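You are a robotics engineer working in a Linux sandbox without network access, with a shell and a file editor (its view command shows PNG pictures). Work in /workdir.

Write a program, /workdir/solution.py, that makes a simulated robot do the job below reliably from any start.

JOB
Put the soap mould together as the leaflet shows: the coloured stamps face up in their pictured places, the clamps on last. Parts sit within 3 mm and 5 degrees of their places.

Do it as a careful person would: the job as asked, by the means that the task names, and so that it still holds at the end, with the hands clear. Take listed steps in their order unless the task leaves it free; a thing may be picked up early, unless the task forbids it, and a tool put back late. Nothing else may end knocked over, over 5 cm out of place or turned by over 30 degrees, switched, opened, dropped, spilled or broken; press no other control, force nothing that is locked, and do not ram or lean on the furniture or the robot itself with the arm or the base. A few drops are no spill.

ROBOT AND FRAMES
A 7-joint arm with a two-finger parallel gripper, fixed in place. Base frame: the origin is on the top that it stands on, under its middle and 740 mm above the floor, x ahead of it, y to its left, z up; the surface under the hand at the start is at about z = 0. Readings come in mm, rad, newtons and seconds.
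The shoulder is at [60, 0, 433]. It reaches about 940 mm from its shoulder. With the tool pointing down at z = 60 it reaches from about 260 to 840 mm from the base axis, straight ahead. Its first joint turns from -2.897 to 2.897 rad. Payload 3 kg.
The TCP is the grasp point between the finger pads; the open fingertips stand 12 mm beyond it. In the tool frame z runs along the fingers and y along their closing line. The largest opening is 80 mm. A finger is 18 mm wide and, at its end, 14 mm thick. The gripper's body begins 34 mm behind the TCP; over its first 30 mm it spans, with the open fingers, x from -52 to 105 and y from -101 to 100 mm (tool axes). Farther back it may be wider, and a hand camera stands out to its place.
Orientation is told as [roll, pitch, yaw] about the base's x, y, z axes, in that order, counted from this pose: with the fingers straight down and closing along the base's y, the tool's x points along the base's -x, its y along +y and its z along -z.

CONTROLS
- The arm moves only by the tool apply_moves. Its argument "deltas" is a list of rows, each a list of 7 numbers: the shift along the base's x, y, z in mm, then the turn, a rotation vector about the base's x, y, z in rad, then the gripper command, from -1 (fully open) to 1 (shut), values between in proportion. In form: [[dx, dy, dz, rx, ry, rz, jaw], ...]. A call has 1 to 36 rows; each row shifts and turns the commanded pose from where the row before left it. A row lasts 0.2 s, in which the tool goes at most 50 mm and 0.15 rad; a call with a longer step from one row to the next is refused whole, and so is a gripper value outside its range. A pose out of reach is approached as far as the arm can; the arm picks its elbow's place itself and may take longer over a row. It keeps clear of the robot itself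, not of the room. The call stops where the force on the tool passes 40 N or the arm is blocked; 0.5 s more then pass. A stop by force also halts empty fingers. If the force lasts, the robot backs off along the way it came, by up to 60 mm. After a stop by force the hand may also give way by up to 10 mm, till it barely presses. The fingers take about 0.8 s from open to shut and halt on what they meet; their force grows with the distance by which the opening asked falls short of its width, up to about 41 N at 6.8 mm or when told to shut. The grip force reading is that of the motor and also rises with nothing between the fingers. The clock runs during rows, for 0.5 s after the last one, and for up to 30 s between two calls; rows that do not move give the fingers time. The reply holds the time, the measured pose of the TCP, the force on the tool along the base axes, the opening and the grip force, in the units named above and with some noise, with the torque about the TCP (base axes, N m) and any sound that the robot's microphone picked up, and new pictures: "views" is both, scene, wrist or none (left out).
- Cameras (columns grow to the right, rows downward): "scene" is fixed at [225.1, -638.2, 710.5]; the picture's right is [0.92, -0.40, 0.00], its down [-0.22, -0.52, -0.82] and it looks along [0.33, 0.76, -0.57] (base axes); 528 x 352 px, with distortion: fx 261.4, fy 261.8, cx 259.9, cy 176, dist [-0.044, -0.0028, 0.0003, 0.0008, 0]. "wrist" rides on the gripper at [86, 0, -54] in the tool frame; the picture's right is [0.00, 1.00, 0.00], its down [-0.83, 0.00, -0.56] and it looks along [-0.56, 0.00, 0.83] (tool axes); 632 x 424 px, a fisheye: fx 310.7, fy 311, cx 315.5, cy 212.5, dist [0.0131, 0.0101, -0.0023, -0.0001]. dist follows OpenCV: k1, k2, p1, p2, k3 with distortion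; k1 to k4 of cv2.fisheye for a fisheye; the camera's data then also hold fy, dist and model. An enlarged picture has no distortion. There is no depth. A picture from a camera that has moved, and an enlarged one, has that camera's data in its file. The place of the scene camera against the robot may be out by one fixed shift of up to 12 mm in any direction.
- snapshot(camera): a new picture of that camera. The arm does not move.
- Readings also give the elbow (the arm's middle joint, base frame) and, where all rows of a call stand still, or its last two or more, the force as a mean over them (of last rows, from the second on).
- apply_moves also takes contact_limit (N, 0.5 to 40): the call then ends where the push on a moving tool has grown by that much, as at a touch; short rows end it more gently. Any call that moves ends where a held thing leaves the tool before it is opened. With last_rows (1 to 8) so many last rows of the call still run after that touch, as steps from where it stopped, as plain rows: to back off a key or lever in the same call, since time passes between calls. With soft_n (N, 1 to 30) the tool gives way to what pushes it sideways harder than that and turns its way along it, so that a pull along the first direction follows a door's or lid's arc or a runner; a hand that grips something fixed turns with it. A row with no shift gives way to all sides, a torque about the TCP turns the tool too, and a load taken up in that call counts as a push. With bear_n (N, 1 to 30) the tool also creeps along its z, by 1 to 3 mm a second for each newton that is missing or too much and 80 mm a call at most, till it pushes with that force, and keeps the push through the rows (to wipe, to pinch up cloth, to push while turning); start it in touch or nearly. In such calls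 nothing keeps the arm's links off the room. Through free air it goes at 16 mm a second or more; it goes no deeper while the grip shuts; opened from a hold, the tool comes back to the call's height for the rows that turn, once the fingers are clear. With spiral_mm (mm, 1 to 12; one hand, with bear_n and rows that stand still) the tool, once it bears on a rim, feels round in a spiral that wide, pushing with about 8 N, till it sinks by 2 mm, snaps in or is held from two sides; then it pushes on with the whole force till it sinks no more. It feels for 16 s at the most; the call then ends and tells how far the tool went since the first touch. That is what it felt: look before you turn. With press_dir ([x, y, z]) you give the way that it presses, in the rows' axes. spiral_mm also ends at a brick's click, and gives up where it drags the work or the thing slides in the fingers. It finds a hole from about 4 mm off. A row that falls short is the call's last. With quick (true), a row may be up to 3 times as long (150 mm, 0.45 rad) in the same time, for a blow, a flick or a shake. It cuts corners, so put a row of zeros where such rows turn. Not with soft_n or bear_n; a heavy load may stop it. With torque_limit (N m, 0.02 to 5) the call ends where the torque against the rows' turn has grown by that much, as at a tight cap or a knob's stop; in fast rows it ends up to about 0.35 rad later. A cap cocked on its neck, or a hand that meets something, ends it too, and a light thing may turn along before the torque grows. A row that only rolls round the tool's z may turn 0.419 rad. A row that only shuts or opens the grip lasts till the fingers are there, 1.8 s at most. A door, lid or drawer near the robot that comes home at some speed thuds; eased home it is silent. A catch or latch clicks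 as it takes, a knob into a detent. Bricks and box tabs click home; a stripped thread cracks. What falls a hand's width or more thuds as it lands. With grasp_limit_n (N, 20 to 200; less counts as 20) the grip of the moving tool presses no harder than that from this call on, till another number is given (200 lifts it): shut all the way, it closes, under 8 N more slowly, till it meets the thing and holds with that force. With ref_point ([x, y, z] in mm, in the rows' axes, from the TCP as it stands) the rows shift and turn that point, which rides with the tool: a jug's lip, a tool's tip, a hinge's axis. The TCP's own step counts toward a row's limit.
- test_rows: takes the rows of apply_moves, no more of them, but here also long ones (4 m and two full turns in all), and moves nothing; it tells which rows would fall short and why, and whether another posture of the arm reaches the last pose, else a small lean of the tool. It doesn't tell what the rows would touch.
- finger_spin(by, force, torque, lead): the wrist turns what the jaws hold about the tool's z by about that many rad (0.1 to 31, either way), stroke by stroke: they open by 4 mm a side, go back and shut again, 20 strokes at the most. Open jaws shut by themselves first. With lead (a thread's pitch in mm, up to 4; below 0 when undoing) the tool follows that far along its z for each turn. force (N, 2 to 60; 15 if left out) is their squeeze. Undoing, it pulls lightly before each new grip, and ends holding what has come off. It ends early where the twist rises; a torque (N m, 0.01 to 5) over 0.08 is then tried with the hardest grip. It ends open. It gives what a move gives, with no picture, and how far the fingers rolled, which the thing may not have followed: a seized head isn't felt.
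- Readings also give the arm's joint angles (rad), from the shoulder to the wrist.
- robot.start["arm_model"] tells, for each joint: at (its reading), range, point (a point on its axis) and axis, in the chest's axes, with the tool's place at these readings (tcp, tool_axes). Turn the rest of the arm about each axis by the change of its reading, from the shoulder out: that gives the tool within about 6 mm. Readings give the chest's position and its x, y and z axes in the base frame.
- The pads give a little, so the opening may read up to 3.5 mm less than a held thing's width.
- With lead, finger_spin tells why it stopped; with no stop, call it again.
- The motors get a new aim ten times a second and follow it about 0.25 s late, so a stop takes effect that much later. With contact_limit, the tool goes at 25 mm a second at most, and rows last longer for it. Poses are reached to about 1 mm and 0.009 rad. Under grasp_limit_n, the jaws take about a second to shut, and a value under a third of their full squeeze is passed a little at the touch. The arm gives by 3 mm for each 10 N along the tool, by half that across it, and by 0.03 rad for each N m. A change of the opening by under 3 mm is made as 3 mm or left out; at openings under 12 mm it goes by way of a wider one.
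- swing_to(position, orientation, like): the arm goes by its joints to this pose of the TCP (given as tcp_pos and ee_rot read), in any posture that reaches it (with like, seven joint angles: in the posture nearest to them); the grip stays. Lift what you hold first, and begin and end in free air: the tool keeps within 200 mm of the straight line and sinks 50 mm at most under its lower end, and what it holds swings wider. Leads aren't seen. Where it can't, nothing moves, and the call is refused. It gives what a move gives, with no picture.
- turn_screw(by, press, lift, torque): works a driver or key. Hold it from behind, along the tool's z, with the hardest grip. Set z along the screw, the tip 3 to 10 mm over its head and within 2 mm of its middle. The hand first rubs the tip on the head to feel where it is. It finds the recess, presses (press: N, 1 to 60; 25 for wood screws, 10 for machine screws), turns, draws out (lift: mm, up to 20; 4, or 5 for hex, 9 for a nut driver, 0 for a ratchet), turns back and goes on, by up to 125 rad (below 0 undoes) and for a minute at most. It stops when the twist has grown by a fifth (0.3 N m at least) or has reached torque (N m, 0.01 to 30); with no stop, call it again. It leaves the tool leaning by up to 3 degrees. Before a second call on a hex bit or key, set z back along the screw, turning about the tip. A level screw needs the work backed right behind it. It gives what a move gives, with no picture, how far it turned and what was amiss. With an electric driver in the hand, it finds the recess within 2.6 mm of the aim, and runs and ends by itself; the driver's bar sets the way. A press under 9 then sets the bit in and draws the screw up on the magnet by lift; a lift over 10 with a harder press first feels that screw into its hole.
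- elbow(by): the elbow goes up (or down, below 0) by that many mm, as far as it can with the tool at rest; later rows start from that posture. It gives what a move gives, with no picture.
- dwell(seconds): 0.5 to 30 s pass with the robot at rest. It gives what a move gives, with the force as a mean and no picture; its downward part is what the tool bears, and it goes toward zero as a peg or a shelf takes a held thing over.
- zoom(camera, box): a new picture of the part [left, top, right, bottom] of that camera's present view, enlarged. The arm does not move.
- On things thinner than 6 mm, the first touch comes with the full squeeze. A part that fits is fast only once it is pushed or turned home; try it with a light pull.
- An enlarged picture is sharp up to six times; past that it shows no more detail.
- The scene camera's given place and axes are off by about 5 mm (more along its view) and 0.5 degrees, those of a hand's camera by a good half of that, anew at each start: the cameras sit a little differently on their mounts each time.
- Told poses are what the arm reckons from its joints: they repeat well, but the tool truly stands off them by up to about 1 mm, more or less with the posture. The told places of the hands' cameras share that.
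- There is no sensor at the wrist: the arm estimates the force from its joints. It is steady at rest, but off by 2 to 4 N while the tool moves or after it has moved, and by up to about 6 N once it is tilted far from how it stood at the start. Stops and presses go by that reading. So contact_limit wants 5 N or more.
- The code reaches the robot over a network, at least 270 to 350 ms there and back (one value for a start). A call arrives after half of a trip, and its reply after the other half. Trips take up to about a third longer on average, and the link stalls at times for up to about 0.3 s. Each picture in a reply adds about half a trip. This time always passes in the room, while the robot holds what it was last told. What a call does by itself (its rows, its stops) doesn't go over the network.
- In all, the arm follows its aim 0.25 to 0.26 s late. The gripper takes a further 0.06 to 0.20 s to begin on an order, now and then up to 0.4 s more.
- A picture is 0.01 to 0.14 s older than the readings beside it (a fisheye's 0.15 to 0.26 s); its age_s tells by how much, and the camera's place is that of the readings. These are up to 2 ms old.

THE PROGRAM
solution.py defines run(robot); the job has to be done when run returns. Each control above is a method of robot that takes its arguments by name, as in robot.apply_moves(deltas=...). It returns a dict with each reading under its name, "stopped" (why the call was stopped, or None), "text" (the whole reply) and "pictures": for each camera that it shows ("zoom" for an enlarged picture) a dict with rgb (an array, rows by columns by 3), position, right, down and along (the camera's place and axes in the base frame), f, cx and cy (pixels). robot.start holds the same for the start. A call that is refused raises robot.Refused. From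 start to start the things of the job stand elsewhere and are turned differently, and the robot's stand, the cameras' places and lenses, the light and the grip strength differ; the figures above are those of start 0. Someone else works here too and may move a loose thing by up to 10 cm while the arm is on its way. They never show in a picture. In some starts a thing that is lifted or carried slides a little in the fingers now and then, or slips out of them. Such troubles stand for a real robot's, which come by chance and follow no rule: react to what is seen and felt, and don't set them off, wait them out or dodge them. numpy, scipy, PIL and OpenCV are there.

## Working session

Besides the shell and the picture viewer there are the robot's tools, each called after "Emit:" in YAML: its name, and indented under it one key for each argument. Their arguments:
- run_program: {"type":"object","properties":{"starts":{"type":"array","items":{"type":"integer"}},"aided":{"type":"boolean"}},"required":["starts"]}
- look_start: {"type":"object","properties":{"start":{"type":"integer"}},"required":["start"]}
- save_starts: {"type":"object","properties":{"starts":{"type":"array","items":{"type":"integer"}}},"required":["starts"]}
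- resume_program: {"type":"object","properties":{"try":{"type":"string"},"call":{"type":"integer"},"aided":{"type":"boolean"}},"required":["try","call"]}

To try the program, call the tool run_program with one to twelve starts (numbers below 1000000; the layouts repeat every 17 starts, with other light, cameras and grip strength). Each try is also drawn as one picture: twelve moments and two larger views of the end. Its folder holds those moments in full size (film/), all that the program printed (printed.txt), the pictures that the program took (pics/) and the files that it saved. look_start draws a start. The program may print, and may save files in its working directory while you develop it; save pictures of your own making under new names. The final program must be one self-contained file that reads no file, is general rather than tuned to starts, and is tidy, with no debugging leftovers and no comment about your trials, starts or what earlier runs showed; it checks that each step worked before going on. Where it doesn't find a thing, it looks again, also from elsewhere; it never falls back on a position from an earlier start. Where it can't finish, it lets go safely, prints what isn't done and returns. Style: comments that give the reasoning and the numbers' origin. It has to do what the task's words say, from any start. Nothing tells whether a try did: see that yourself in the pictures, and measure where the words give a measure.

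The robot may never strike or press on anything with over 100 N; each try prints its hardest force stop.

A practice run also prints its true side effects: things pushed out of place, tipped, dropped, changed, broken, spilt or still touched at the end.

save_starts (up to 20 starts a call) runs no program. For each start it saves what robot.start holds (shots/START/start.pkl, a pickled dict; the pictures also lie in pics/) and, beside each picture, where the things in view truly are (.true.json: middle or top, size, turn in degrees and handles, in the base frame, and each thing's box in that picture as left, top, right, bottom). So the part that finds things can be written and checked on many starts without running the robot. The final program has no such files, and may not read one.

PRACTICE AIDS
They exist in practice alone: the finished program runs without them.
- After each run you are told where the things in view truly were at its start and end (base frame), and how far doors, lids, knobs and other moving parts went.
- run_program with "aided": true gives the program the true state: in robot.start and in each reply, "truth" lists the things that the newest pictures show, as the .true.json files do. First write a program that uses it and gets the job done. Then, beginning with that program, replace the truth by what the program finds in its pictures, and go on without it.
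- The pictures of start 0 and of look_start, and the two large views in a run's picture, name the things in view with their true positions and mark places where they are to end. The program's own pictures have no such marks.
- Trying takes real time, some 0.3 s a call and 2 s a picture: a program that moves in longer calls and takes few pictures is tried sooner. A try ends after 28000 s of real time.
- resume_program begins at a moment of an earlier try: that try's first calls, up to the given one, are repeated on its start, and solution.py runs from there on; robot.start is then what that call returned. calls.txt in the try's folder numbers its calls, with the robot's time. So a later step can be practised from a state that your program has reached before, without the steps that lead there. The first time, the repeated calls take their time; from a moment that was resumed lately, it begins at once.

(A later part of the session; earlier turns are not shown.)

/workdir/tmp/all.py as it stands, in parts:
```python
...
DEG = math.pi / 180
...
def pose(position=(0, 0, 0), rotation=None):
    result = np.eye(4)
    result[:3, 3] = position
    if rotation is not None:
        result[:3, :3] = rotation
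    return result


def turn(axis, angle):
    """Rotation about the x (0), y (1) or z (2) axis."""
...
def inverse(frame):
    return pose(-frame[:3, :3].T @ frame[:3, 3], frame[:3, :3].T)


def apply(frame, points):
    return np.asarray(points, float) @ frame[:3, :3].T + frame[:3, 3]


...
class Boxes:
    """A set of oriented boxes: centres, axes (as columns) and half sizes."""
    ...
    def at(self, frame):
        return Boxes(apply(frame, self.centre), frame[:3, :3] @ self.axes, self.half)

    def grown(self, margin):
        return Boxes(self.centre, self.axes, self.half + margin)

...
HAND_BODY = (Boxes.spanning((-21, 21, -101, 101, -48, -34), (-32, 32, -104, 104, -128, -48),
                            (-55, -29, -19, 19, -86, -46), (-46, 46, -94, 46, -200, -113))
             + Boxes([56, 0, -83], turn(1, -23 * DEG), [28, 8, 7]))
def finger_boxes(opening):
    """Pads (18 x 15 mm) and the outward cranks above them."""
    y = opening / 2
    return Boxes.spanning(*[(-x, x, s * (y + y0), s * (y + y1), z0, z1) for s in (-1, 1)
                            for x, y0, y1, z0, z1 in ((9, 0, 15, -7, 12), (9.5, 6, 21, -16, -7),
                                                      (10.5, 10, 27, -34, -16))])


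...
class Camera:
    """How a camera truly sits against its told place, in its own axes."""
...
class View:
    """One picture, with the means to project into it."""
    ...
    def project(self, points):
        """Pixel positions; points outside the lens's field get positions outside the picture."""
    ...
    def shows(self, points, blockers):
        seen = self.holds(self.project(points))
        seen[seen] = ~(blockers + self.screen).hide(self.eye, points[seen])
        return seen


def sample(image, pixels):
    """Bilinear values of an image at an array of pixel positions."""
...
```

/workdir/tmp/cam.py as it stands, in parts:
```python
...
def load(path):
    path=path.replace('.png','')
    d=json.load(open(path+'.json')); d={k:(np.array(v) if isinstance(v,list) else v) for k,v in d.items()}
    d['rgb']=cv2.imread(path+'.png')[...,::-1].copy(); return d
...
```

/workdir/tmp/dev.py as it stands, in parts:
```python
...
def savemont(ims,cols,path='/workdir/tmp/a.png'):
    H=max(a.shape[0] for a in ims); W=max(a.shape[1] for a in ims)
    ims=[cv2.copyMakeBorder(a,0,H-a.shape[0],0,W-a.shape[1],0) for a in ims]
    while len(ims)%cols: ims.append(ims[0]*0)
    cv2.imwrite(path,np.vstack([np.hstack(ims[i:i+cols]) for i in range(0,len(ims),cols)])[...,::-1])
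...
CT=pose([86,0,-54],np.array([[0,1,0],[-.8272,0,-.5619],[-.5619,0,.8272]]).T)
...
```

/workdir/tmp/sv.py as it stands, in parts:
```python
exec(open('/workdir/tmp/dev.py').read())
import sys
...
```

Emit:
run_program:
  starts: [21,23,24,25,26,27,28,29,30,31,32,33]
  aided: true

```text
start 21: the program ran to its end; ended at 31 s after 11 calls; force stops 0; side effects: none; picture: runs/012_start21/film.png
truly, at the start (base frame, mm): pink soap stamp middle [458.0, 260.0, 6.0], turned 46.0 degrees; orange soap stamp middle [464.0, 468.0, 6.0], turned -120.0 degrees; yellow soap stamp middle [362.0, -15.0, 6.0], turned -82.0 degrees; green soap stamp middle [207.0, 156.0, 6.0], turned -95.0 degrees; purple soap stamp middle [292.0, 157.0, 6.0], turned 55.0 degrees; blue soap stamp middle [199.0, 96.0, 6.0], turned -94.0 degrees; dark mould clamp middle [216.0, 766.0, 14.0], turned 109.0 degrees; dark mould clamp middle [350.0, 690.0, 20.0], turned -87.0 degrees; long divider middle [398.0, 692.0, 29.0], turned -87.0 degrees; mould side middle [446.0, 695.0, 33.0], turned -87.0 degrees; mould side middle [494.0, 697.0, 33.0], turned 93.0 degrees; short divider middle [374.0, 113.0, 29.0], turned -86.0 degrees; short divider middle [416.0, 116.0, 29.0], turned -86.0 degrees; mould end middle [632.0, 33.0, 23.0], turned 95.0 degrees; mould end middle [500.0, 122.0, 29.0], turned -86.0 degrees; soap mould base middle [285.0, 400.0, 12.0], turned -90.0 degrees
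truly, at the end (base frame, mm): pink soap stamp middle [458.0, 260.0, 6.0], turned 46.0 degrees; orange soap stamp middle [464.0, 468.0, 6.0], turned -120.0 degrees; yellow soap stamp middle [362.0, -15.0, 6.0], turned -82.0 degrees; green soap stamp middle [207.0, 156.0, 6.0], turned -95.0 degrees; purple soap stamp middle [292.0, 157.0, 6.0], turned 55.0 degrees; blue soap stamp middle [199.0, 96.0, 6.0], turned -94.0 degrees; dark mould clamp middle [216.0, 766.0, 14.0], turned 109.0 degrees; dark mould clamp middle [350.0, 690.0, 20.0], turned -87.0 degrees; long divider middle [398.0, 692.0, 29.0], turned -87.0 degrees; mould side middle [446.0, 695.0, 33.0], turned -87.0 degrees; mould side middle [494.0, 697.0, 33.0], turned 93.0 degrees; short divider middle [374.0, 113.0, 29.0], turned -86.0 degrees; short divider middle [416.0, 116.0, 29.0], turned -86.0 degrees; mould end middle [632.0, 33.0, 23.0], turned 95.0 degrees; mould end middle [500.0, 122.0, 29.0], turned -86.0 degrees; soap mould base middle [285.0, 400.0, 12.0], turned -90.0 degrees
560 75 None [173.66133474 -80.81846272   0.5       ] t: 30.9
tcp_pos: [378.6, 460.1, 400.5]
ee_rot: [0.0, 0.138, 0.969]
ft_force: [0.4, -0.4, -0.1]
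wrist_torque: [-0.07, -0.25, 0.08]
width: 79.9
gripper_force: 0.0
joint angles: [2.857, -0.815, -1.585, 1.89, -0.771, 1.463, 0.532]
elbow: [304.9, 14.0, 649.0]
out of reach, approached as far as the arm can: row 3 (row 3: joint 1 at its end (1 is at the shoulder); short by 25.0 mm and 0.052 rad)
joints allow a turn about the tool's z of: [1.571, -4.189]
chest position: [-0.1, -0.1, 433.1]
chest axes: [[1.0, 0.0001, 0.0], [-0.0001, 1.0, 0.0], [0.0, 0.0, 1.0]]
19

start 23: the program ran to its end; ended at 32 s after 11 calls; force stops 0; side effects: none; picture: runs/012_start23/film.png
truly, at the start (base frame, mm): pink soap stamp middle [586.0, 86.0, 6.0], turned -14.0 degrees; orange soap stamp middle [204.0, 147.0, 6.0], turned -80.0 degrees; yellow soap stamp middle [240.0, 28.0, 6.0], turned 83.0 degrees; green soap stamp middle [263.0, -116.0, 6.0], turned 132.0 degrees; purple soap stamp middle [255.0, 89.0, 6.0], turned -86.0 degrees; blue soap stamp middle [386.0, 205.0, 6.0], turned -23.0 degrees; dark mould clamp middle [73.0, 585.0, 14.0], turned -31.0 degrees; dark mould clamp middle [445.0, 610.0, 14.0], turned 101.0 degrees; long divider middle [266.0, 656.0, 29.0], turned -74.0 degrees; mould side middle [312.0, 669.0, 33.0], turned -74.0 degrees; mould side middle [358.0, 682.0, 33.0], turned 106.0 degrees; short divider middle [352.0, 61.0, 29.0], turned -92.0 degrees; short divider middle [394.0, 59.0, 29.0], turned -92.0 degrees; mould end middle [450.0, 272.0, 23.0], turned 94.0 degrees; mould end middle [478.0, 56.0, 29.0], turned -92.0 degrees; leaflet middle [603.0, 434.0, 133.0], turned -90.0 degrees
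truly, at the end (base frame, mm): pink soap stamp middle [586.0, 86.0, 6.0], turned -14.0 degrees; orange soap stamp middle [204.0, 147.0, 6.0], turned -80.0 degrees; yellow soap stamp middle [240.0, 28.0, 6.0], turned 83.0 degrees; green soap stamp middle [263.0, -116.0, 6.0], turned 132.0 degrees; purple soap stamp middle [255.0, 89.0, 6.0], turned -86.0 degrees; blue soap stamp middle [386.0, 205.0, 6.0], turned -23.0 degrees; dark mould clamp middle [73.0, 585.0, 14.0], turned -31.0 degrees; dark mould clamp middle [445.0, 610.0, 14.0], turned 101.0 degrees; long divider middle [266.0, 656.0, 29.0], turned -74.0 degrees; mould side middle [312.0, 669.0, 33.0], turned -74.0 degrees; mould side middle [358.0, 682.0, 33.0], turned 106.0 degrees; short divider middle [352.0, 61.0, 29.0], turned -92.0 degrees; short divider middle [394.0, 59.0, 29.0], turned -92.0 degrees; mould end middle [450.0, 272.0, 23.0], turned 94.0 degrees; mould end middle [478.0, 56.0, 29.0], turned -92.0 degrees; slotted rest middle [266.0, 656.0, 10.0], turned -74.0 degrees
19

start 24: the program ran to its end; ended at 32 s after 11 calls; force stops 0; side effects: none; picture: runs/012_start24/film.png
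truly, at the start (base frame, mm): pink soap stamp middle [479.0, -84.0, 6.0], turned -18.0 degrees; orange soap stamp middle [212.0, -21.0, 6.0], turned -129.0 degrees; yellow soap stamp middle [68.0, -163.0, 6.0], turned -56.0 degrees; green soap stamp middle [230.0, -346.0, 6.0], turned -6.0 degrees; purple soap stamp middle [558.0, -51.0, 6.0], turned 59.0 degrees; blue soap stamp middle [181.0, -71.0, 6.0], turned -134.0 degrees; dark mould clamp middle [440.0, 329.0, 14.0], turned 57.0 degrees; dark mould clamp middle [654.0, 281.0, 20.0], turned -150.0 degrees; long divider middle [678.0, 239.0, 29.0], turned -150.0 degrees; mould side middle [702.0, 198.0, 33.0], turned -150.0 degrees; mould side middle [725.0, 156.0, 33.0], turned 30.0 degrees; short divider middle [307.0, -169.0, 29.0], turned -132.0 degrees; short divider middle [338.0, -197.0, 29.0], turned -132.0 degrees; mould end middle [369.0, -226.0, 29.0], turned -132.0 degrees; mould end middle [481.0, -351.0, 23.0], turned -14.0 degrees; soap mould base middle [413.0, 82.0, 12.0], turned -135.0 degrees
truly, at the end (base frame, mm): pink soap stamp middle [479.0, -84.0, 6.0], turned -18.0 degrees; orange soap stamp middle [212.0, -21.0, 6.0], turned -129.0 degrees; yellow soap stamp middle [68.0, -163.0, 6.0], turned -56.0 degrees; green soap stamp middle [230.0, -346.0, 6.0], turned -6.0 degrees; purple soap stamp middle [558.0, -51.0, 6.0], turned 59.0 degrees; blue soap stamp middle [181.0, -71.0, 6.0], turned -134.0 degrees; dark mould clamp middle [440.0, 329.0, 14.0], turned 57.0 degrees; dark mould clamp middle [654.0, 281.0, 20.0], turned -150.0 degrees; long divider middle [678.0, 239.0, 29.0], turned -150.0 degrees; mould side middle [702.0, 198.0, 33.0], turned -150.0 degrees; mould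 side middle [725.0, 156.0, 33.0], turned 30.0 degrees; short divider middle [307.0, -169.0, 29.0], turned -132.0 degrees; short divider middle [338.0, -197.0, 29.0], turned -132.0 degrees; mould end middle [369.0, -226.0, 29.0], turned -132.0 degrees; mould end middle [481.0, -351.0, 23.0], turned -14.0 degrees
18

start 25: the program ran to its end; ended at 34 s after 11 calls; force stops 0; side effects: none; picture: runs/012_start25/film.png
truly, at the start (base frame, mm): pink soap stamp middle [176.0, -506.0, 6.0], turned 72.0 degrees; orange soap stamp middle [437.0, -212.0, 6.0], turned -55.0 degrees; yellow soap stamp middle [135.0, -216.0, 6.0], turned -146.0 degrees; green soap stamp middle [23.0, -290.0, 6.0], turned 88.0 degrees; purple soap stamp middle [379.0, -300.0, 6.0], turned -19.0 degrees; blue soap stamp middle [246.0, -236.0, 6.0], turned 40.0 degrees; dark mould clamp middle [507.0, 327.0, 14.0], turned 9.0 degrees; dark mould clamp middle [623.0, 189.0, 19.0], turned 57.0 degrees; long divider middle [631.0, 113.0, 29.0], turned -122.0 degrees; mould side middle [671.0, 87.0, 33.0], turned -122.0 degrees; mould side middle [712.0, 61.0, 33.0], turned 58.0 degrees; short divider middle [223.0, -343.0, 29.0], turned -135.0 degrees; short divider middle [253.0, -373.0, 29.0], turned -135.0 degrees; mould end middle [410.0, -529.0, 23.0], turned -111.0 degrees; mould end middle [312.0, -432.0, 29.0], turned -135.0 degrees; slotted rest middle [267.0, -387.0, 10.0], turned -135.0 degrees
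truly, at the end (base frame, mm): pink soap stamp middle [176.0, -506.0, 6.0], turned 72.0 degrees; orange soap stamp middle [437.0, -212.0, 6.0], turned -55.0 degrees; yellow soap stamp middle [135.0, -216.0, 6.0], turned -146.0 degrees; green soap stamp middle [23.0, -290.0, 6.0], turned 88.0 degrees; purple soap stamp middle [379.0, -300.0, 6.0], turned -19.0 degrees; blue soap stamp middle [246.0, -236.0, 6.0], turned 40.0 degrees; dark mould clamp middle [507.0, 327.0, 14.0], turned 9.0 degrees; dark mould clamp middle [623.0, 189.0, 19.0], turned 57.0 degrees; long divider middle [631.0, 113.0, 29.0], turned -122.0 degrees; mould side middle [671.0, 87.0, 33.0], turned -122.0 degrees; mould side middle [712.0, 61.0, 33.0], turned 58.0 degrees; short divider middle [223.0, -343.0, 29.0], turned -135.0 degrees; short divider middle [253.0, -373.0, 29.0], turned -135.0 degrees; mould end middle [410.0, -529.0, 23.0], turned -111.0 degrees; mould end middle [312.0, -432.0, 29.0], turned -135.0 degrees
19

start 26: the program ran to its end; ended at 33 s after 11 calls; force stops 0; side effects: none; picture: runs/012_start26/film.png
truly, at the start (base frame, mm): pink soap stamp middle [238.0, -127.0, 6.0], turned -153.0 degrees; orange soap stamp middle [263.0, 12.0, 6.0], turned -167.0 degrees; yellow soap stamp middle [527.0, -283.0, 6.0], turned -101.0 degrees; green soap stamp middle [188.0, -187.0, 6.0], turned -82.0 degrees; purple soap stamp middle [350.0, -39.0, 6.0], turned -132.0 degrees; blue soap stamp middle [492.0, -161.0, 6.0], turned 37.0 degrees; dark mould clamp middle [588.0, 461.0, 14.0], turned -137.0 degrees; dark mould clamp middle [689.0, 270.0, 20.0], turned -110.0 degrees; long divider middle [734.0, 254.0, 29.0], turned -110.0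 degrees; mould side middle [779.0, 237.0, 33.0], turned -110.0 degrees; mould side middle [824.0, 221.0, 33.0], turned 70.0 degrees; short divider middle [329.0, -166.0, 29.0], turned -135.0 degrees; short divider middle [359.0, -196.0, 29.0], turned -135.0 degrees; mould end middle [584.0, 2.0, 23.0], turned 68.0 degrees; mould end middle [418.0, -255.0, 29.0], turned -135.0 degrees; soap mould base middle [449.0, 117.0, 12.0], turned -135.0 degrees
truly, at the end (base frame, mm): pink soap stamp middle [238.0, -127.0, 6.0], turned -153.0 degrees; orange soap stamp middle [263.0, 12.0, 6.0], turned -167.0 degrees; yellow soap stamp middle [527.0, -283.0, 6.0], turned -101.0 degrees; green soap stamp middle [188.0, -187.0, 6.0], turned -82.0 degrees; purple soap stamp middle [350.0, -39.0, 6.0], turned -132.0 degrees; blue soap stamp middle [492.0, -161.0, 6.0], turned 37.0 degrees; dark mould clamp middle [588.0, 461.0, 14.0], turned -137.0 degrees; dark mould clamp middle [689.0, 270.0, 20.0], turned -110.0 degrees; long divider middle [734.0, 254.0, 29.0], turned -110.0 degrees; mould side middle [779.0, 237.0, 33.0], turned -110.0 degrees; mould side middle [824.0, 221.0, 33.0], turned 70.0 degrees; short divider middle [329.0, -166.0, 29.0], turned -135.0 degrees; short divider middle [359.0, -196.0, 29.0], turned -135.0 degrees; mould end middle [584.0, 2.0, 23.0], turned 68.0 degrees; mould end middle [418.0, -255.0, 29.0], turned -135.0 degrees
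18

start 27: the program ran to its end; ended at 32 s after 11 calls; force stops 0; side effects: none; picture: runs/012_start27/film.png
truly, at the start (base frame, mm): pink soap stamp middle [320.0, -188.0, 6.0], turned -108.0 degrees; orange soap stamp middle [198.0, -108.0, 6.0], turned -82.0 degrees; yellow soap stamp middle [500.0, -347.0, 6.0], turned 164.0 degrees; green soap stamp middle [110.0, -261.0, 6.0], turned -54.0 degrees; purple soap stamp middle [440.0, 223.0, 6.0], turned 76.0 degrees; blue soap stamp middle [213.0, -222.0, 6.0], turned -86.0 degrees; dark mould clamp middle [123.0, 445.0, 14.0], turned -87.0 degrees; dark mould clamp middle [509.0, 267.0, 14.0], turned 95.0 degrees; long divider middle [353.0, 441.0, 29.0], turned -84.0 degrees; mould side middle [401.0, 446.0, 33.0], turned -84.0 degrees; mould side middle [448.0, 452.0, 33.0], turned 96.0 degrees; short divider middle [406.0, -182.0, 29.0], turned -90.0 degrees; short divider middle [448.0, -182.0, 29.0], turned -90.0 degrees; mould end middle [314.0, -399.0, 23.0], turned 143.0 degrees; mould end middle [472.0, 18.0, 23.0], turned -62.0 degrees; slotted rest middle [469.0, -182.0, 10.0], turned -90.0 degrees
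truly, at the end (base frame, mm): pink soap stamp middle [320.0, -188.0, 6.0], turned -108.0 degrees; orange soap stamp middle [198.0, -108.0, 6.0], turned -82.0 degrees; yellow soap stamp middle [500.0, -347.0, 6.0], turned 164.0 degrees; green soap stamp middle [110.0, -261.0, 6.0], turned -54.0 degrees; purple soap stamp middle [440.0, 223.0, 6.0], turned 76.0 degrees; blue soap stamp middle [213.0, -222.0, 6.0], turned -86.0 degrees; dark mould clamp middle [123.0, 445.0, 14.0], turned -87.0 degrees; dark mould clamp middle [509.0, 267.0, 14.0], turned 95.0 degrees; long divider middle [353.0, 441.0, 29.0], turned -84.0 degrees; mould side middle [401.0, 446.0, 33.0], turned -84.0 degrees; mould side middle [448.0, 452.0, 33.0], turned 96.0 degrees; short divider middle [406.0, -182.0, 29.0], turned -90.0 degrees; short divider middle [448.0, -182.0, 29.0], turned -90.0 degrees; mould end middle [314.0, -399.0, 23.0], turned 143.0 degrees; mould end middle [472.0, 18.0, 23.0], turned -62.0 degrees; slotted rest middle [353.0, 441.0, 10.0], turned -84.0 degrees
560 75 None [172.36133474 -80.21846272   0.5       ] t: 31.6
tcp_pos: [377.3, 460.7, 400.5]
ee_rot: [-0.002, 0.14, 0.965]
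ft_force: [-0.5, -1.0, 0.2]
wrist_torque: [0.33, -0.25, -0.03]
width: 80.0
gripper_force: 0.1
joint angles: [2.861, -0.77, -1.609, 1.894, -0.733, 1.438, 0.513]
elbow: [295.9, 17.9, 658.0]
out of reach, approached as far as the arm can: row 3 (row 3: joint 1 at its end (1 is at the shoulder); short by 24.0 mm and 0.052 rad)
joints allow a turn about the tool's z of: [1.571, -4.189]
chest position: [-0.1, -0.2, 433.0]
chest axes: [[1.0, 0.0, 0.0], [0.0, 1.0, 0.0], [0.0, 0.0, 1.0]]
19

start 28: the program ran to its end; ended at 33 s after 11 calls; force stops 0; side effects: none; picture: runs/012_start28/film.png
truly, at the start (base frame, mm): pink soap stamp middle [485.0, 54.0, 6.0], turned 113.0 degrees; orange soap stamp middle [295.0, -251.0, 6.0], turned 169.0 degrees; yellow soap stamp middle [631.0, -50.0, 6.0], turned 84.0 degrees; green soap stamp middle [219.0, -191.0, 6.0], turned -73.0 degrees; purple soap stamp middle [267.0, -24.0, 6.0], turned -57.0 degrees; blue soap stamp middle [454.0, -224.0, 6.0], turned -138.0 degrees; dark mould clamp middle [184.0, 524.0, 14.0], turned 64.0 degrees; dark mould clamp middle [351.0, 526.0, 20.0], turned -77.0 degrees; long divider middle [398.0, 537.0, 29.0], turned -77.0 degrees; mould side middle [444.0, 548.0, 33.0], turned -77.0 degrees; mould side middle [491.0, 559.0, 33.0], turned 103.0 degrees; short divider middle [412.0, -91.0, 29.0], turned -89.0 degrees; short divider middle [454.0, -91.0, 29.0], turned -89.0 degrees; mould end middle [496.0, -91.0, 29.0], turned -89.0 degrees; mould end middle [538.0, -90.0, 29.0], turned -89.0 degrees; slotted rest middle [475.0, -91.0, 10.0], turned -89.0 degrees
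truly, at the end (base frame, mm): pink soap stamp middle [485.0, 54.0, 6.0], turned 113.0 degrees; orange soap stamp middle [295.0, -251.0, 6.0], turned 169.0 degrees; yellow soap stamp middle [631.0, -50.0, 6.0], turned 84.0 degrees; green soap stamp middle [219.0, -191.0, 6.0], turned -73.0 degrees; purple soap stamp middle [267.0, -24.0, 6.0], turned -57.0 degrees; blue soap stamp middle [454.0, -224.0, 6.0], turned -138.0 degrees; dark mould clamp middle [184.0, 524.0, 14.0], turned 64.0 degrees; dark mould clamp middle [351.0, 526.0, 20.0], turned -77.0 degrees; long divider middle [398.0, 537.0, 29.0], turned -77.0 degrees; mould side middle [444.0, 548.0, 33.0], turned -77.0 degrees; mould side middle [491.0, 559.0, 33.0], turned 103.0 degrees; short divider middle [412.0, -91.0, 29.0], turned -89.0 degrees; short divider middle [454.0, -91.0, 29.0], turned -89.0 degrees; mould end middle [496.0, -91.0, 29.0], turned -89.0 degrees; mould end middle [538.0, -90.0, 29.0], turned -89.0 degrees; slotted rest middle [398.0, 537.0, 10.0], turned -77.0 degrees
560 75 None [ 1.72261335e+02 -8.01184627e+01  1.00000000e-01] t: 32.2
tcp_pos: [377.2, 460.8, 400.1]
ee_rot: [-0.002, 0.14, 0.968]
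ft_force: [0.1, -0.8, 0.1]
wrist_torque: [0.15, 0.14, 0.08]
width: 80.0
gripper_force: 0.1
joint angles: [2.861, -0.812, -1.588, 1.89, -0.77, 1.463, 0.532]
elbow: [304.0, 14.9, 649.0]
out of reach, approached as far as the arm can: row 3 (row 3: joint 1 at its end (1 is at the shoulder); short by 24.0 mm and 0.035 rad)
joints allow a turn about the tool's z of: [1.571, -4.189]
chest position: [0.1, -0.0, 433.0]
chest axes: [[1.0, 0.0001, 0.0], [-0.0001, 1.0, 0.0], [0.0, 0.0, 1.0]]
19

start 29: the program ran to its end; ended at 33 s after 11 calls; force stops 0; side effects: none; picture: runs/012_start29/film.png
truly, at the start (base frame, mm): pink soap stamp middle [324.0, -33.0, 6.0], turned 42.0 degrees; orange soap stamp middle [168.0, -215.0, 6.0], turned -57.0 degrees; yellow soap stamp middle [433.0, -421.0, 6.0], turned 117.0 degrees; green soap stamp middle [310.0, -368.0, 6.0], turned 12.0 degrees; purple soap stamp middle [571.0, -81.0, 6.0], turned -63.0 degrees; blue soap stamp middle [228.0, 49.0, 6.0], turned -135.0 degrees; dark mould clamp middle [747.0, 401.0, 20.0], turned 43.0 degrees; dark mould clamp middle [739.0, 329.0, 20.0], turned -138.0 degrees; long divider middle [772.0, 293.0, 29.0], turned -138.0 degrees; mould side middle [804.0, 258.0, 33.0], turned -138.0 degrees; mould side middle [836.0, 222.0, 33.0], turned 42.0 degrees; short divider middle [376.0, -184.0, 29.0], turned -147.0 degrees; short divider middle [398.0, -219.0, 29.0], turned -147.0 degrees; mould end middle [421.0, -254.0, 29.0], turned -147.0 degrees; mould end middle [444.0, -290.0, 29.0], turned -147.0 degrees; slotted rest middle [410.0, -237.0, 10.0], turned -147.0 degrees
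truly, at the end (base frame, mm): pink soap stamp middle [324.0, -33.0, 6.0], turned 42.0 degrees; orange soap stamp middle [168.0, -215.0, 6.0], turned -57.0 degrees; yellow soap stamp middle [433.0, -421.0, 6.0], turned 117.0 degrees; green soap stamp middle [310.0, -368.0, 6.0], turned 12.0 degrees; purple soap stamp middle [571.0, -81.0, 6.0], turned -63.0 degrees; blue soap stamp middle [228.0, 49.0, 6.0], turned -135.0 degrees; dark mould clamp middle [747.0, 401.0, 20.0], turned 43.0 degrees; dark mould clamp middle [739.0, 329.0, 20.0], turned -138.0 degrees; long divider middle [772.0, 293.0, 29.0], turned -138.0 degrees; mould side middle [804.0, 258.0, 33.0], turned -138.0 degrees; mould side middle [836.0, 222.0, 33.0], turned 42.0 degrees; short divider middle [376.0, -184.0, 29.0], turned -147.0 degrees; short divider middle [398.0, -219.0, 29.0], turned -147.0 degrees; mould end middle [421.0, -254.0, 29.0], turned -147.0 degrees; mould end middle [444.0, -290.0, 29.0], turned -147.0 degrees
18

start 30: the program ran to its end; ended at 31 s after 11 calls; force stops 0; side effects: none; picture: runs/012_start30/film.png
truly, at the start (base frame, mm): pink soap stamp middle [261.0, -51.0, 6.0], turned 9.0 degrees; orange soap stamp middle [358.0, -139.0, 6.0], turned -129.0 degrees; yellow soap stamp middle [495.0, -344.0, 6.0], turned 38.0 degrees; green soap stamp middle [97.0, -300.0, 6.0], turned 79.0 degrees; purple soap stamp middle [388.0, -334.0, 6.0], turned -55.0 degrees; blue soap stamp middle [113.0, -197.0, 6.0], turned 14.0 degrees; dark mould clamp middle [696.0, 100.0, 14.0], turned -65.0 degrees; dark mould clamp middle [750.0, -337.0, 14.0], turned -170.0 degrees; long divider middle [903.0, -147.0, 29.0], turned 165.0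 degrees; mould side middle [890.0, -194.0, 33.0], turned 165.0 degrees; mould side middle [877.0, -240.0, 33.0], turned -15.0 degrees; short divider middle [252.0, -243.0, 29.0], turned 178.0 degrees; short divider middle [250.0, -285.0, 29.0], turned 178.0 degrees; mould end middle [249.0, -327.0, 29.0], turned 178.0 degrees; mould end middle [208.0, -494.0, 23.0], turned -137.0 degrees
truly, at the end (base frame, mm): pink soap stamp middle [261.0, -51.0, 6.0], turned 9.0 degrees; orange soap stamp middle [358.0, -139.0, 6.0], turned -129.0 degrees; yellow soap stamp middle [495.0, -344.0, 6.0], turned 38.0 degrees; green soap stamp middle [97.0, -300.0, 6.0], turned 79.0 degrees; purple soap stamp middle [388.0, -334.0, 6.0], turned -55.0 degrees; blue soap stamp middle [113.0, -197.0, 6.0], turned 14.0 degrees; dark mould clamp middle [696.0, 100.0, 14.0], turned -65.0 degrees; dark mould clamp middle [750.0, -337.0, 14.0], turned -170.0 degrees; long divider middle [903.0, -147.0, 29.0], turned 165.0 degrees; mould side middle [890.0, -194.0, 33.0], turned 165.0 degrees; mould side middle [877.0, -240.0, 33.0], turned -15.0 degrees; short divider middle [252.0, -243.0, 29.0], turned 178.0 degrees; short divider middle [250.0, -285.0, 29.0], turned 178.0 degrees; mould end middle [249.0, -327.0, 29.0], turned 178.0 degrees; mould end middle [208.0, -494.0, 23.0], turned -137.0 degrees
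18

start 31: the program ran to its end; ended at 32 s after 11 calls; force stops 0; side effects: none; picture: runs/012_start31/film.png
truly, at the start (base frame, mm): pink soap stamp middle [332.0, -37.0, 6.0], turned -177.0 degrees; orange soap stamp middle [264.0, 11.0, 6.0], turned -103.0 degrees; yellow soap stamp middle [396.0, -196.0, 6.0], turned -150.0 degrees; green soap stamp middle [289.0, -171.0, 6.0], turned -104.0 degrees; purple soap stamp middle [461.0, 111.0, 6.0], turned 79.0 degrees; blue soap stamp middle [450.0, 289.0, 6.0], turned -87.0 degrees; dark mould clamp middle [87.0, 396.0, 14.0], turned 63.0 degrees; dark mould clamp middle [290.0, 572.0, 20.0], turned -101.0 degrees; long divider middle [374.0, 502.0, 29.0], turned -101.0 degrees; mould side middle [421.0, 493.0, 33.0], turned -101.0 degrees; mould side middle [468.0, 483.0, 33.0], turned 79.0 degrees; short divider middle [410.0, -60.0, 29.0], turned -94.0 degrees; short divider middle [452.0, -63.0, 29.0], turned -94.0 degrees; mould end middle [494.0, -66.0, 29.0], turned -94.0 degrees; mould end middle [614.0, -174.0, 23.0], turned -169.0 degrees; slotted rest middle [473.0, -65.0, 10.0], turned -94.0 degrees
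truly, at the end (base frame, mm): pink soap stamp middle [332.0, -37.0, 6.0], turned -177.0 degrees; orange soap stamp middle [264.0, 11.0, 6.0], turned -103.0 degrees; yellow soap stamp middle [396.0, -196.0, 6.0], turned -150.0 degrees; green soap stamp middle [289.0, -171.0, 6.0], turned -104.0 degrees; purple soap stamp middle [461.0, 111.0, 6.0], turned 79.0 degrees; blue soap stamp middle [450.0, 289.0, 6.0], turned -87.0 degrees; dark mould clamp middle [87.0, 396.0, 14.0], turned 63.0 degrees; dark mould clamp middle [290.0, 572.0, 20.0], turned -101.0 degrees; long divider middle [374.0, 502.0, 29.0], turned -101.0 degrees; mould side middle [421.0, 493.0, 33.0], turned -101.0 degrees; mould side middle [468.0, 483.0, 33.0], turned 79.0 degrees; short divider middle [410.0, -60.0, 29.0], turned -94.0 degrees; short divider middle [452.0, -63.0, 29.0], turned -94.0 degrees; mould end middle [494.0, -66.0, 29.0], turned -94.0 degrees; mould end middle [614.0, -174.0, 23.0], turned -169.0 degrees; slotted rest middle [374.0, 502.0, 10.0], turned -101.0 degrees
19

start 32: the program ran to its end; ended at 33 s after 11 calls; force stops 0; side effects: none; picture: runs/012_start32/film.png
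truly, at the start (base frame, mm): pink soap stamp middle [487.0, -234.0, 6.0], turned -176.0 degrees; orange soap stamp middle [183.0, -43.0, 6.0], turned -120.0 degrees; yellow soap stamp middle [217.0, -142.0, 6.0], turned -91.0 degrees; green soap stamp middle [152.0, -221.0, 6.0], turned -122.0 degrees; purple soap stamp middle [345.0, -215.0, 6.0], turned 161.0 degrees; blue soap stamp middle [318.0, -77.0, 6.0], turned -68.0 degrees; dark mould clamp middle [168.0, 394.0, 14.0], turned -165.0 degrees; dark mould clamp middle [496.0, 537.0, 14.0], turned 101.0 degrees; long divider middle [313.0, 552.0, 29.0], turned -105.0 degrees; mould side middle [360.0, 540.0, 33.0], turned -105.0 degrees; mould side middle [406.0, 528.0, 33.0], turned 75.0 degrees; short divider middle [411.0, -61.0, 29.0], turned -92.0 degrees; short divider middle [453.0, -63.0, 29.0], turned -92.0 degrees; mould end middle [438.0, 176.0, 23.0], turned -84.0 degrees; mould end middle [506.0, 135.0, 23.0], turned -97.0 degrees; slotted rest middle [474.0, -64.0, 10.0], turned -92.0 degrees
truly, at the end (base frame, mm): blue soap stamp middle [318.0, -77.0, 6.0], turned -68.0 degrees; dark mould clamp middle [168.0, 394.0, 14.0], turned -165.0 degrees; dark mould clamp middle [496.0, 537.0, 14.0], turned 101.0 degrees; long divider middle [313.0, 552.0, 29.0], turned -105.0 degrees; mould side middle [360.0, 540.0, 33.0], turned -105.0 degrees; mould side middle [406.0, 528.0, 33.0], turned 75.0 degrees; short divider middle [411.0, -61.0, 29.0], turned -92.0 degrees; short divider middle [453.0, -63.0, 29.0], turned -92.0 degrees; mould end middle [438.0, 176.0, 23.0], turned -84.0 degrees; mould end middle [506.0, 135.0, 23.0], turned -97.0 degrees; slotted rest middle [313.0, 552.0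, 10.0], turned -105.0 degrees
560 75 None [172.86133474 -79.81846272   0.6       ] t: 32.8
tcp_pos: [377.8, 461.1, 400.6]
ee_rot: [-0.002, 0.138, 0.967]
ft_force: [-1.1, -0.4, 1.0]
wrist_torque: [-0.08, -0.15, 0.12]
width: 79.9
gripper_force: 0.0
joint angles: [2.861, -0.836, -1.574, 1.887, -0.791, 1.477, 0.546]
elbow: [308.0, 14.2, 644.9]
out of reach, approached as far as the arm can: row 3 (row 3: joint 1 at its end (1 is at the shoulder); short by 25.0 mm and 0.052 rad)
joints allow a turn about the tool's z of: [1.571, -4.189]
chest position: [-0.0, 0.2, 433.0]
chest axes: [[1.0, 0.0, 0.0], [0.0, 1.0, 0.0], [0.0, 0.0, 1.0]]
19

start 33: the program ran to its end; ended at 32 s after 11 calls; force stops 0; side effects: none; picture: runs/012_start33/film.png
truly, at the start (base frame, mm): pink soap stamp middle [256.0, -15.0, 6.0], turned -97.0 degrees; orange soap stamp middle [165.0, 66.0, 6.0], turned -80.0 degrees; yellow soap stamp middle [455.0, 178.0, 6.0], turned 114.0 degrees; green soap stamp middle [260.0, -182.0, 6.0], turned -95.0 degrees; purple soap stamp middle [474.0, 305.0, 6.0], turned -161.0 degrees; blue soap stamp middle [326.0, 42.0, 6.0], turned -96.0 degrees; dark mould clamp middle [268.0, 614.0, 20.0], turned -81.0 degrees; dark mould clamp middle [315.0, 622.0, 20.0], turned -81.0 degrees; long divider middle [362.0, 629.0, 29.0], turned -81.0 degrees; mould side middle [410.0, 637.0, 33.0], turned -81.0 degrees; mould side middle [457.0, 645.0, 33.0], turned 99.0 degrees; short divider middle [400.0, 15.0, 29.0], turned -90.0 degrees; short divider middle [442.0, 15.0, 29.0], turned -90.0 degrees; mould end middle [484.0, 15.0, 29.0], turned -90.0 degrees; mould end middle [645.0, 13.0, 23.0], turned 50.0 degrees; soap mould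 base middle [284.0, 300.0, 12.0], turned -90.0 degrees
truly, at the end (base frame, mm): pink soap stamp middle [256.0, -15.0, 6.0], turned -97.0 degrees; orange soap stamp middle [165.0, 66.0, 6.0], turned -80.0 degrees; yellow soap stamp middle [455.0, 178.0, 6.0], turned 114.0 degrees; green soap stamp middle [260.0, -182.0, 6.0], turned -95.0 degrees; purple soap stamp middle [474.0, 305.0, 6.0], turned -161.0 degrees; blue soap stamp middle [326.0, 42.0, 6.0], turned -96.0 degrees; dark mould clamp middle [268.0, 614.0, 20.0], turned -81.0 degrees; dark mould clamp middle [315.0, 622.0, 20.0], turned -81.0 degrees; long divider middle [362.0, 629.0, 29.0], turned -81.0 degrees; mould side middle [410.0, 637.0, 33.0], turned -81.0 degrees; mould side middle [457.0, 645.0, 33.0], turned 99.0 degrees; short divider middle [400.0, 15.0, 29.0], turned -90.0 degrees; short divider middle [442.0, 15.0, 29.0], turned -90.0 degrees; mould end middle [484.0, 15.0, 29.0], turned -90.0 degrees; mould end middle [645.0, 13.0, 23.0], turned 50.0 degrees; slotted rest middle [362.0, 629.0, 10.0], turned -81.0 degrees
19
```

```bash
cd /workdir
cat >> tmp/dev.py <<'E'
def survey(n):
    out,tr,st=pickle.load(open(sorted(glob.glob(f'/workdir/runs/*_start{n}/survey.pkl'))[0],'rb'))
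    cam=Camera(); vs=[]
    for o in out:
        v=View(o,cam); v.screen=(finger_boxes(80).grown(3)+HAND_BODY).at(v.told@inverse(CT)); vs.append(v)
    return vs,tr,st
E
cat > tmp/mos.py <<'E'
exec(open('/workdir/tmp/dev.py').read())
ims=[]
for n in map(int,sys.argv[1:]):
    vs,tr,st=survey(n)
    xs=np.arange(1100,-200,-3.);ys=np.arange(1000,-800,-3.)
    P=np.stack(np.broadcast_arrays(xs[:,None],ys[None],0*xs[:,None]),-1)
    best=np.full(P.shape[:2],1e9);im=np.zeros(P.shape,np.uint8)
    for v in vs:
        ok=v.shows(P.reshape(-1,3),Boxes()).reshape(P.shape[:2]); d=np.linalg.norm(P-v.eye,axis=-1)
        m=ok&(d<best); best[m]=d[m]; im[m]=sample(v.rgb,v.project(P))[m]
    for t in tr:
        if t['name']=='leaflet':
            T=pose(t['centre'],turn(2,t['yaw']*DEG)); c=apply(T,[[a*210,b*96.5,0] for a,b in((1,1),(1,-1),(-1,-1),(-1,1))])
            cv2.polylines(im,[np.int32(np.c_[(1000-c[:,1])/3,(1100-c[:,0])/3])],True,(255,0,0))
    cv2.circle(im,(1000//3,(1100-60)//3),4,(255,0,0),-1); cv2.putText(im,str(n%17),(5,25),0,.8,(255,255,0),2)
    ims.append(im)
savemont(ims,3)
E
python3 tmp/mos.py 17 18 19 20 21 22 23 24 25
```

```text
(no output)
```

View /workdir/tmp/a.png

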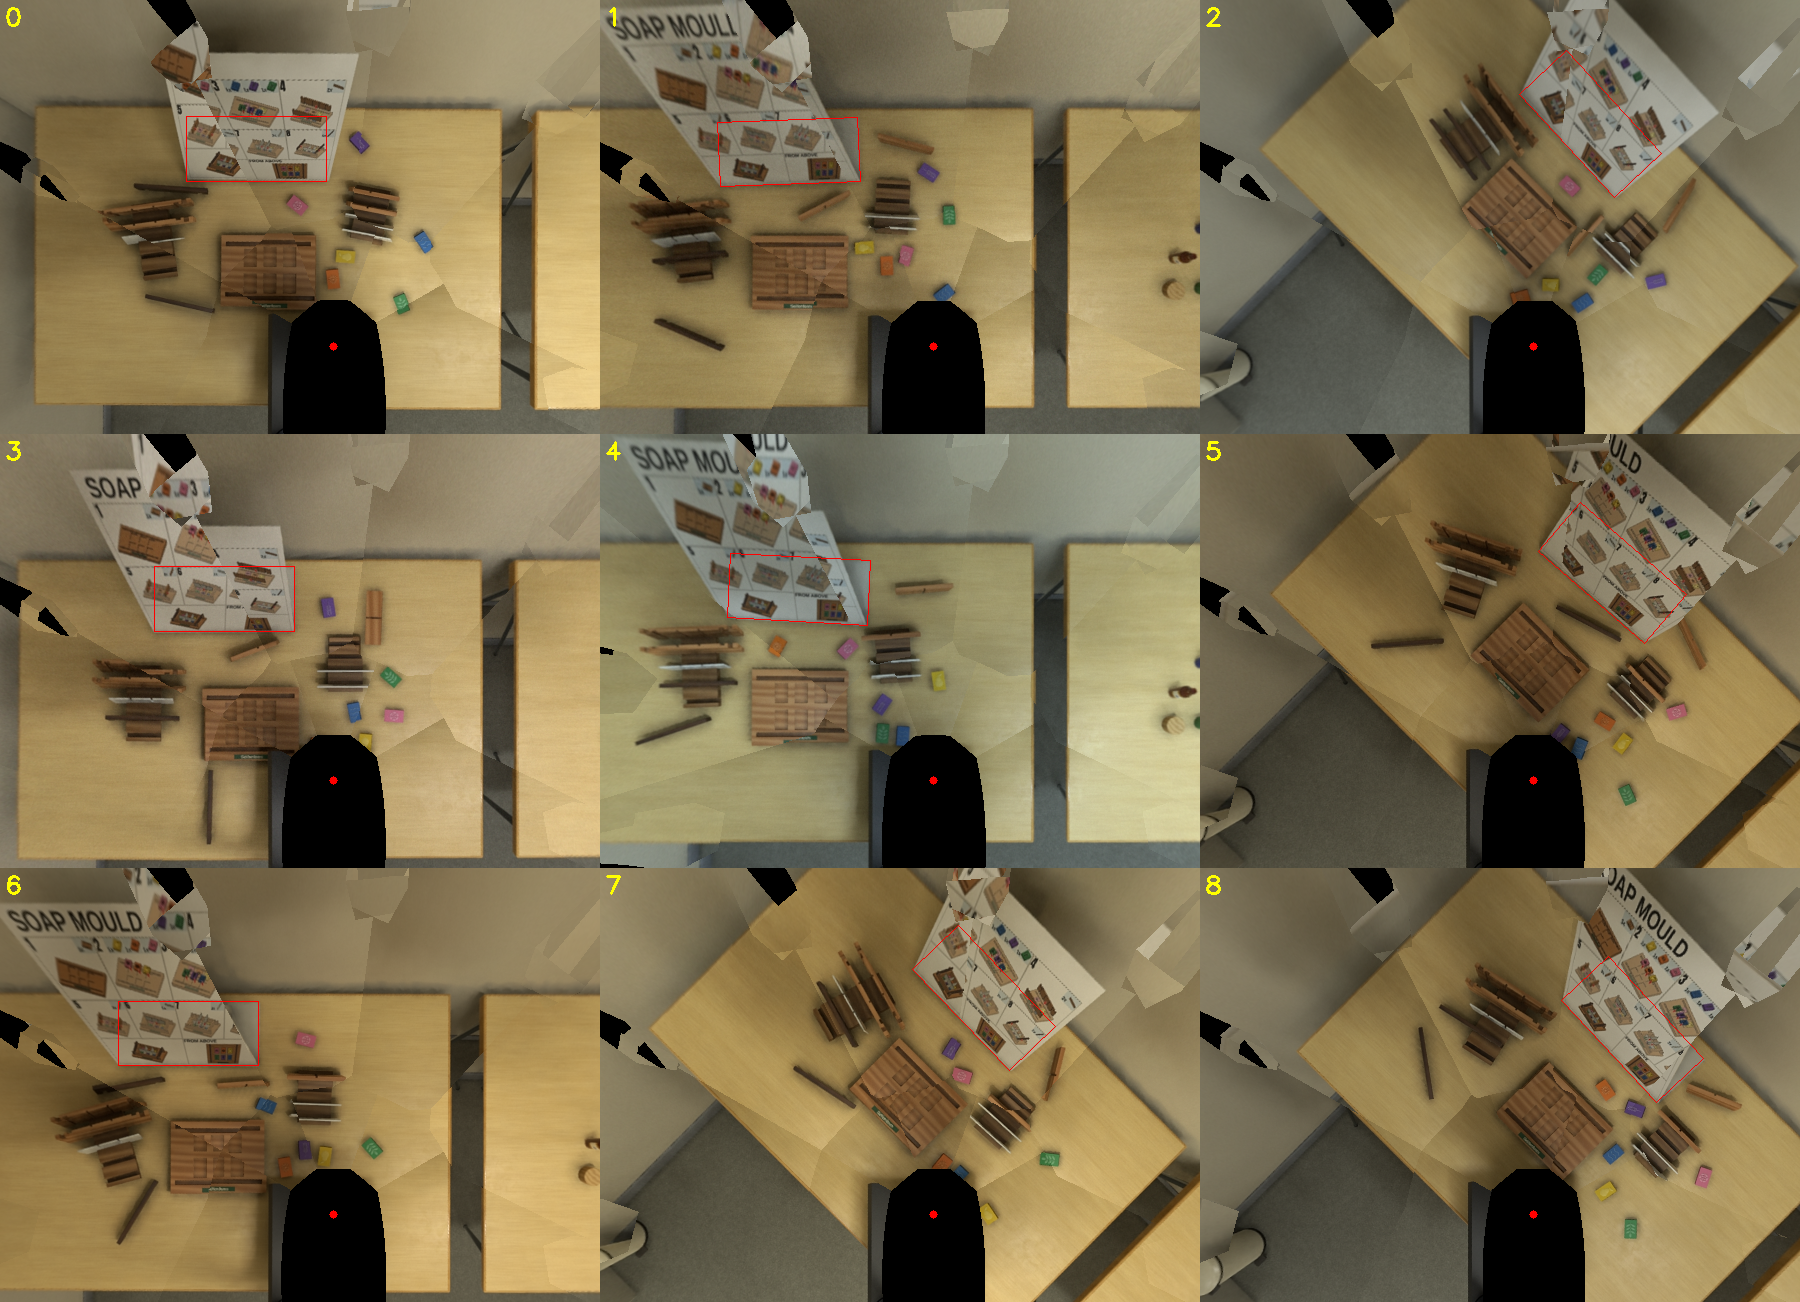

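```bash
cd /workdir && cat > tmp/lf.py <<'E'
exec(open('/workdir/tmp/dev.py').read())
ims=[]
for n in range(17,34):
    vs,tr,st=survey(n)
    L=[t for t in tr if t['name']=='leaflet']
    if not L: print(n,'none',[t['name'] for t in tr]); continue
    t=L[0]; T=pose(t['centre'][:2]+[0],turn(2,t['yaw']*DEG))
    u=np.arange(-230,230,1.3); s=np.arange(315,-15,-1.3)
    P=apply(T,np.stack(np.broadcast_arrays(u[None],-96.5+s[:,None]*134/297,s[:,None]*265/297),-1))
    sc=[v.shows(P[::8,::8].reshape(-1,3),Boxes()).mean()/np.linalg.norm(v.eye-T[:3,3])**.3 for v in vs]
    v=vs[int(np.argmax(sc))]
    im=sample(v.rgb,v.project(P)).copy(); cv2.putText(im,str(n%17),(5,25),0,.8,(255,0,0),2); ims.append(im)
savemont(ims,5)
E
python3 tmp/lf.py
```

```text
(no output)
```

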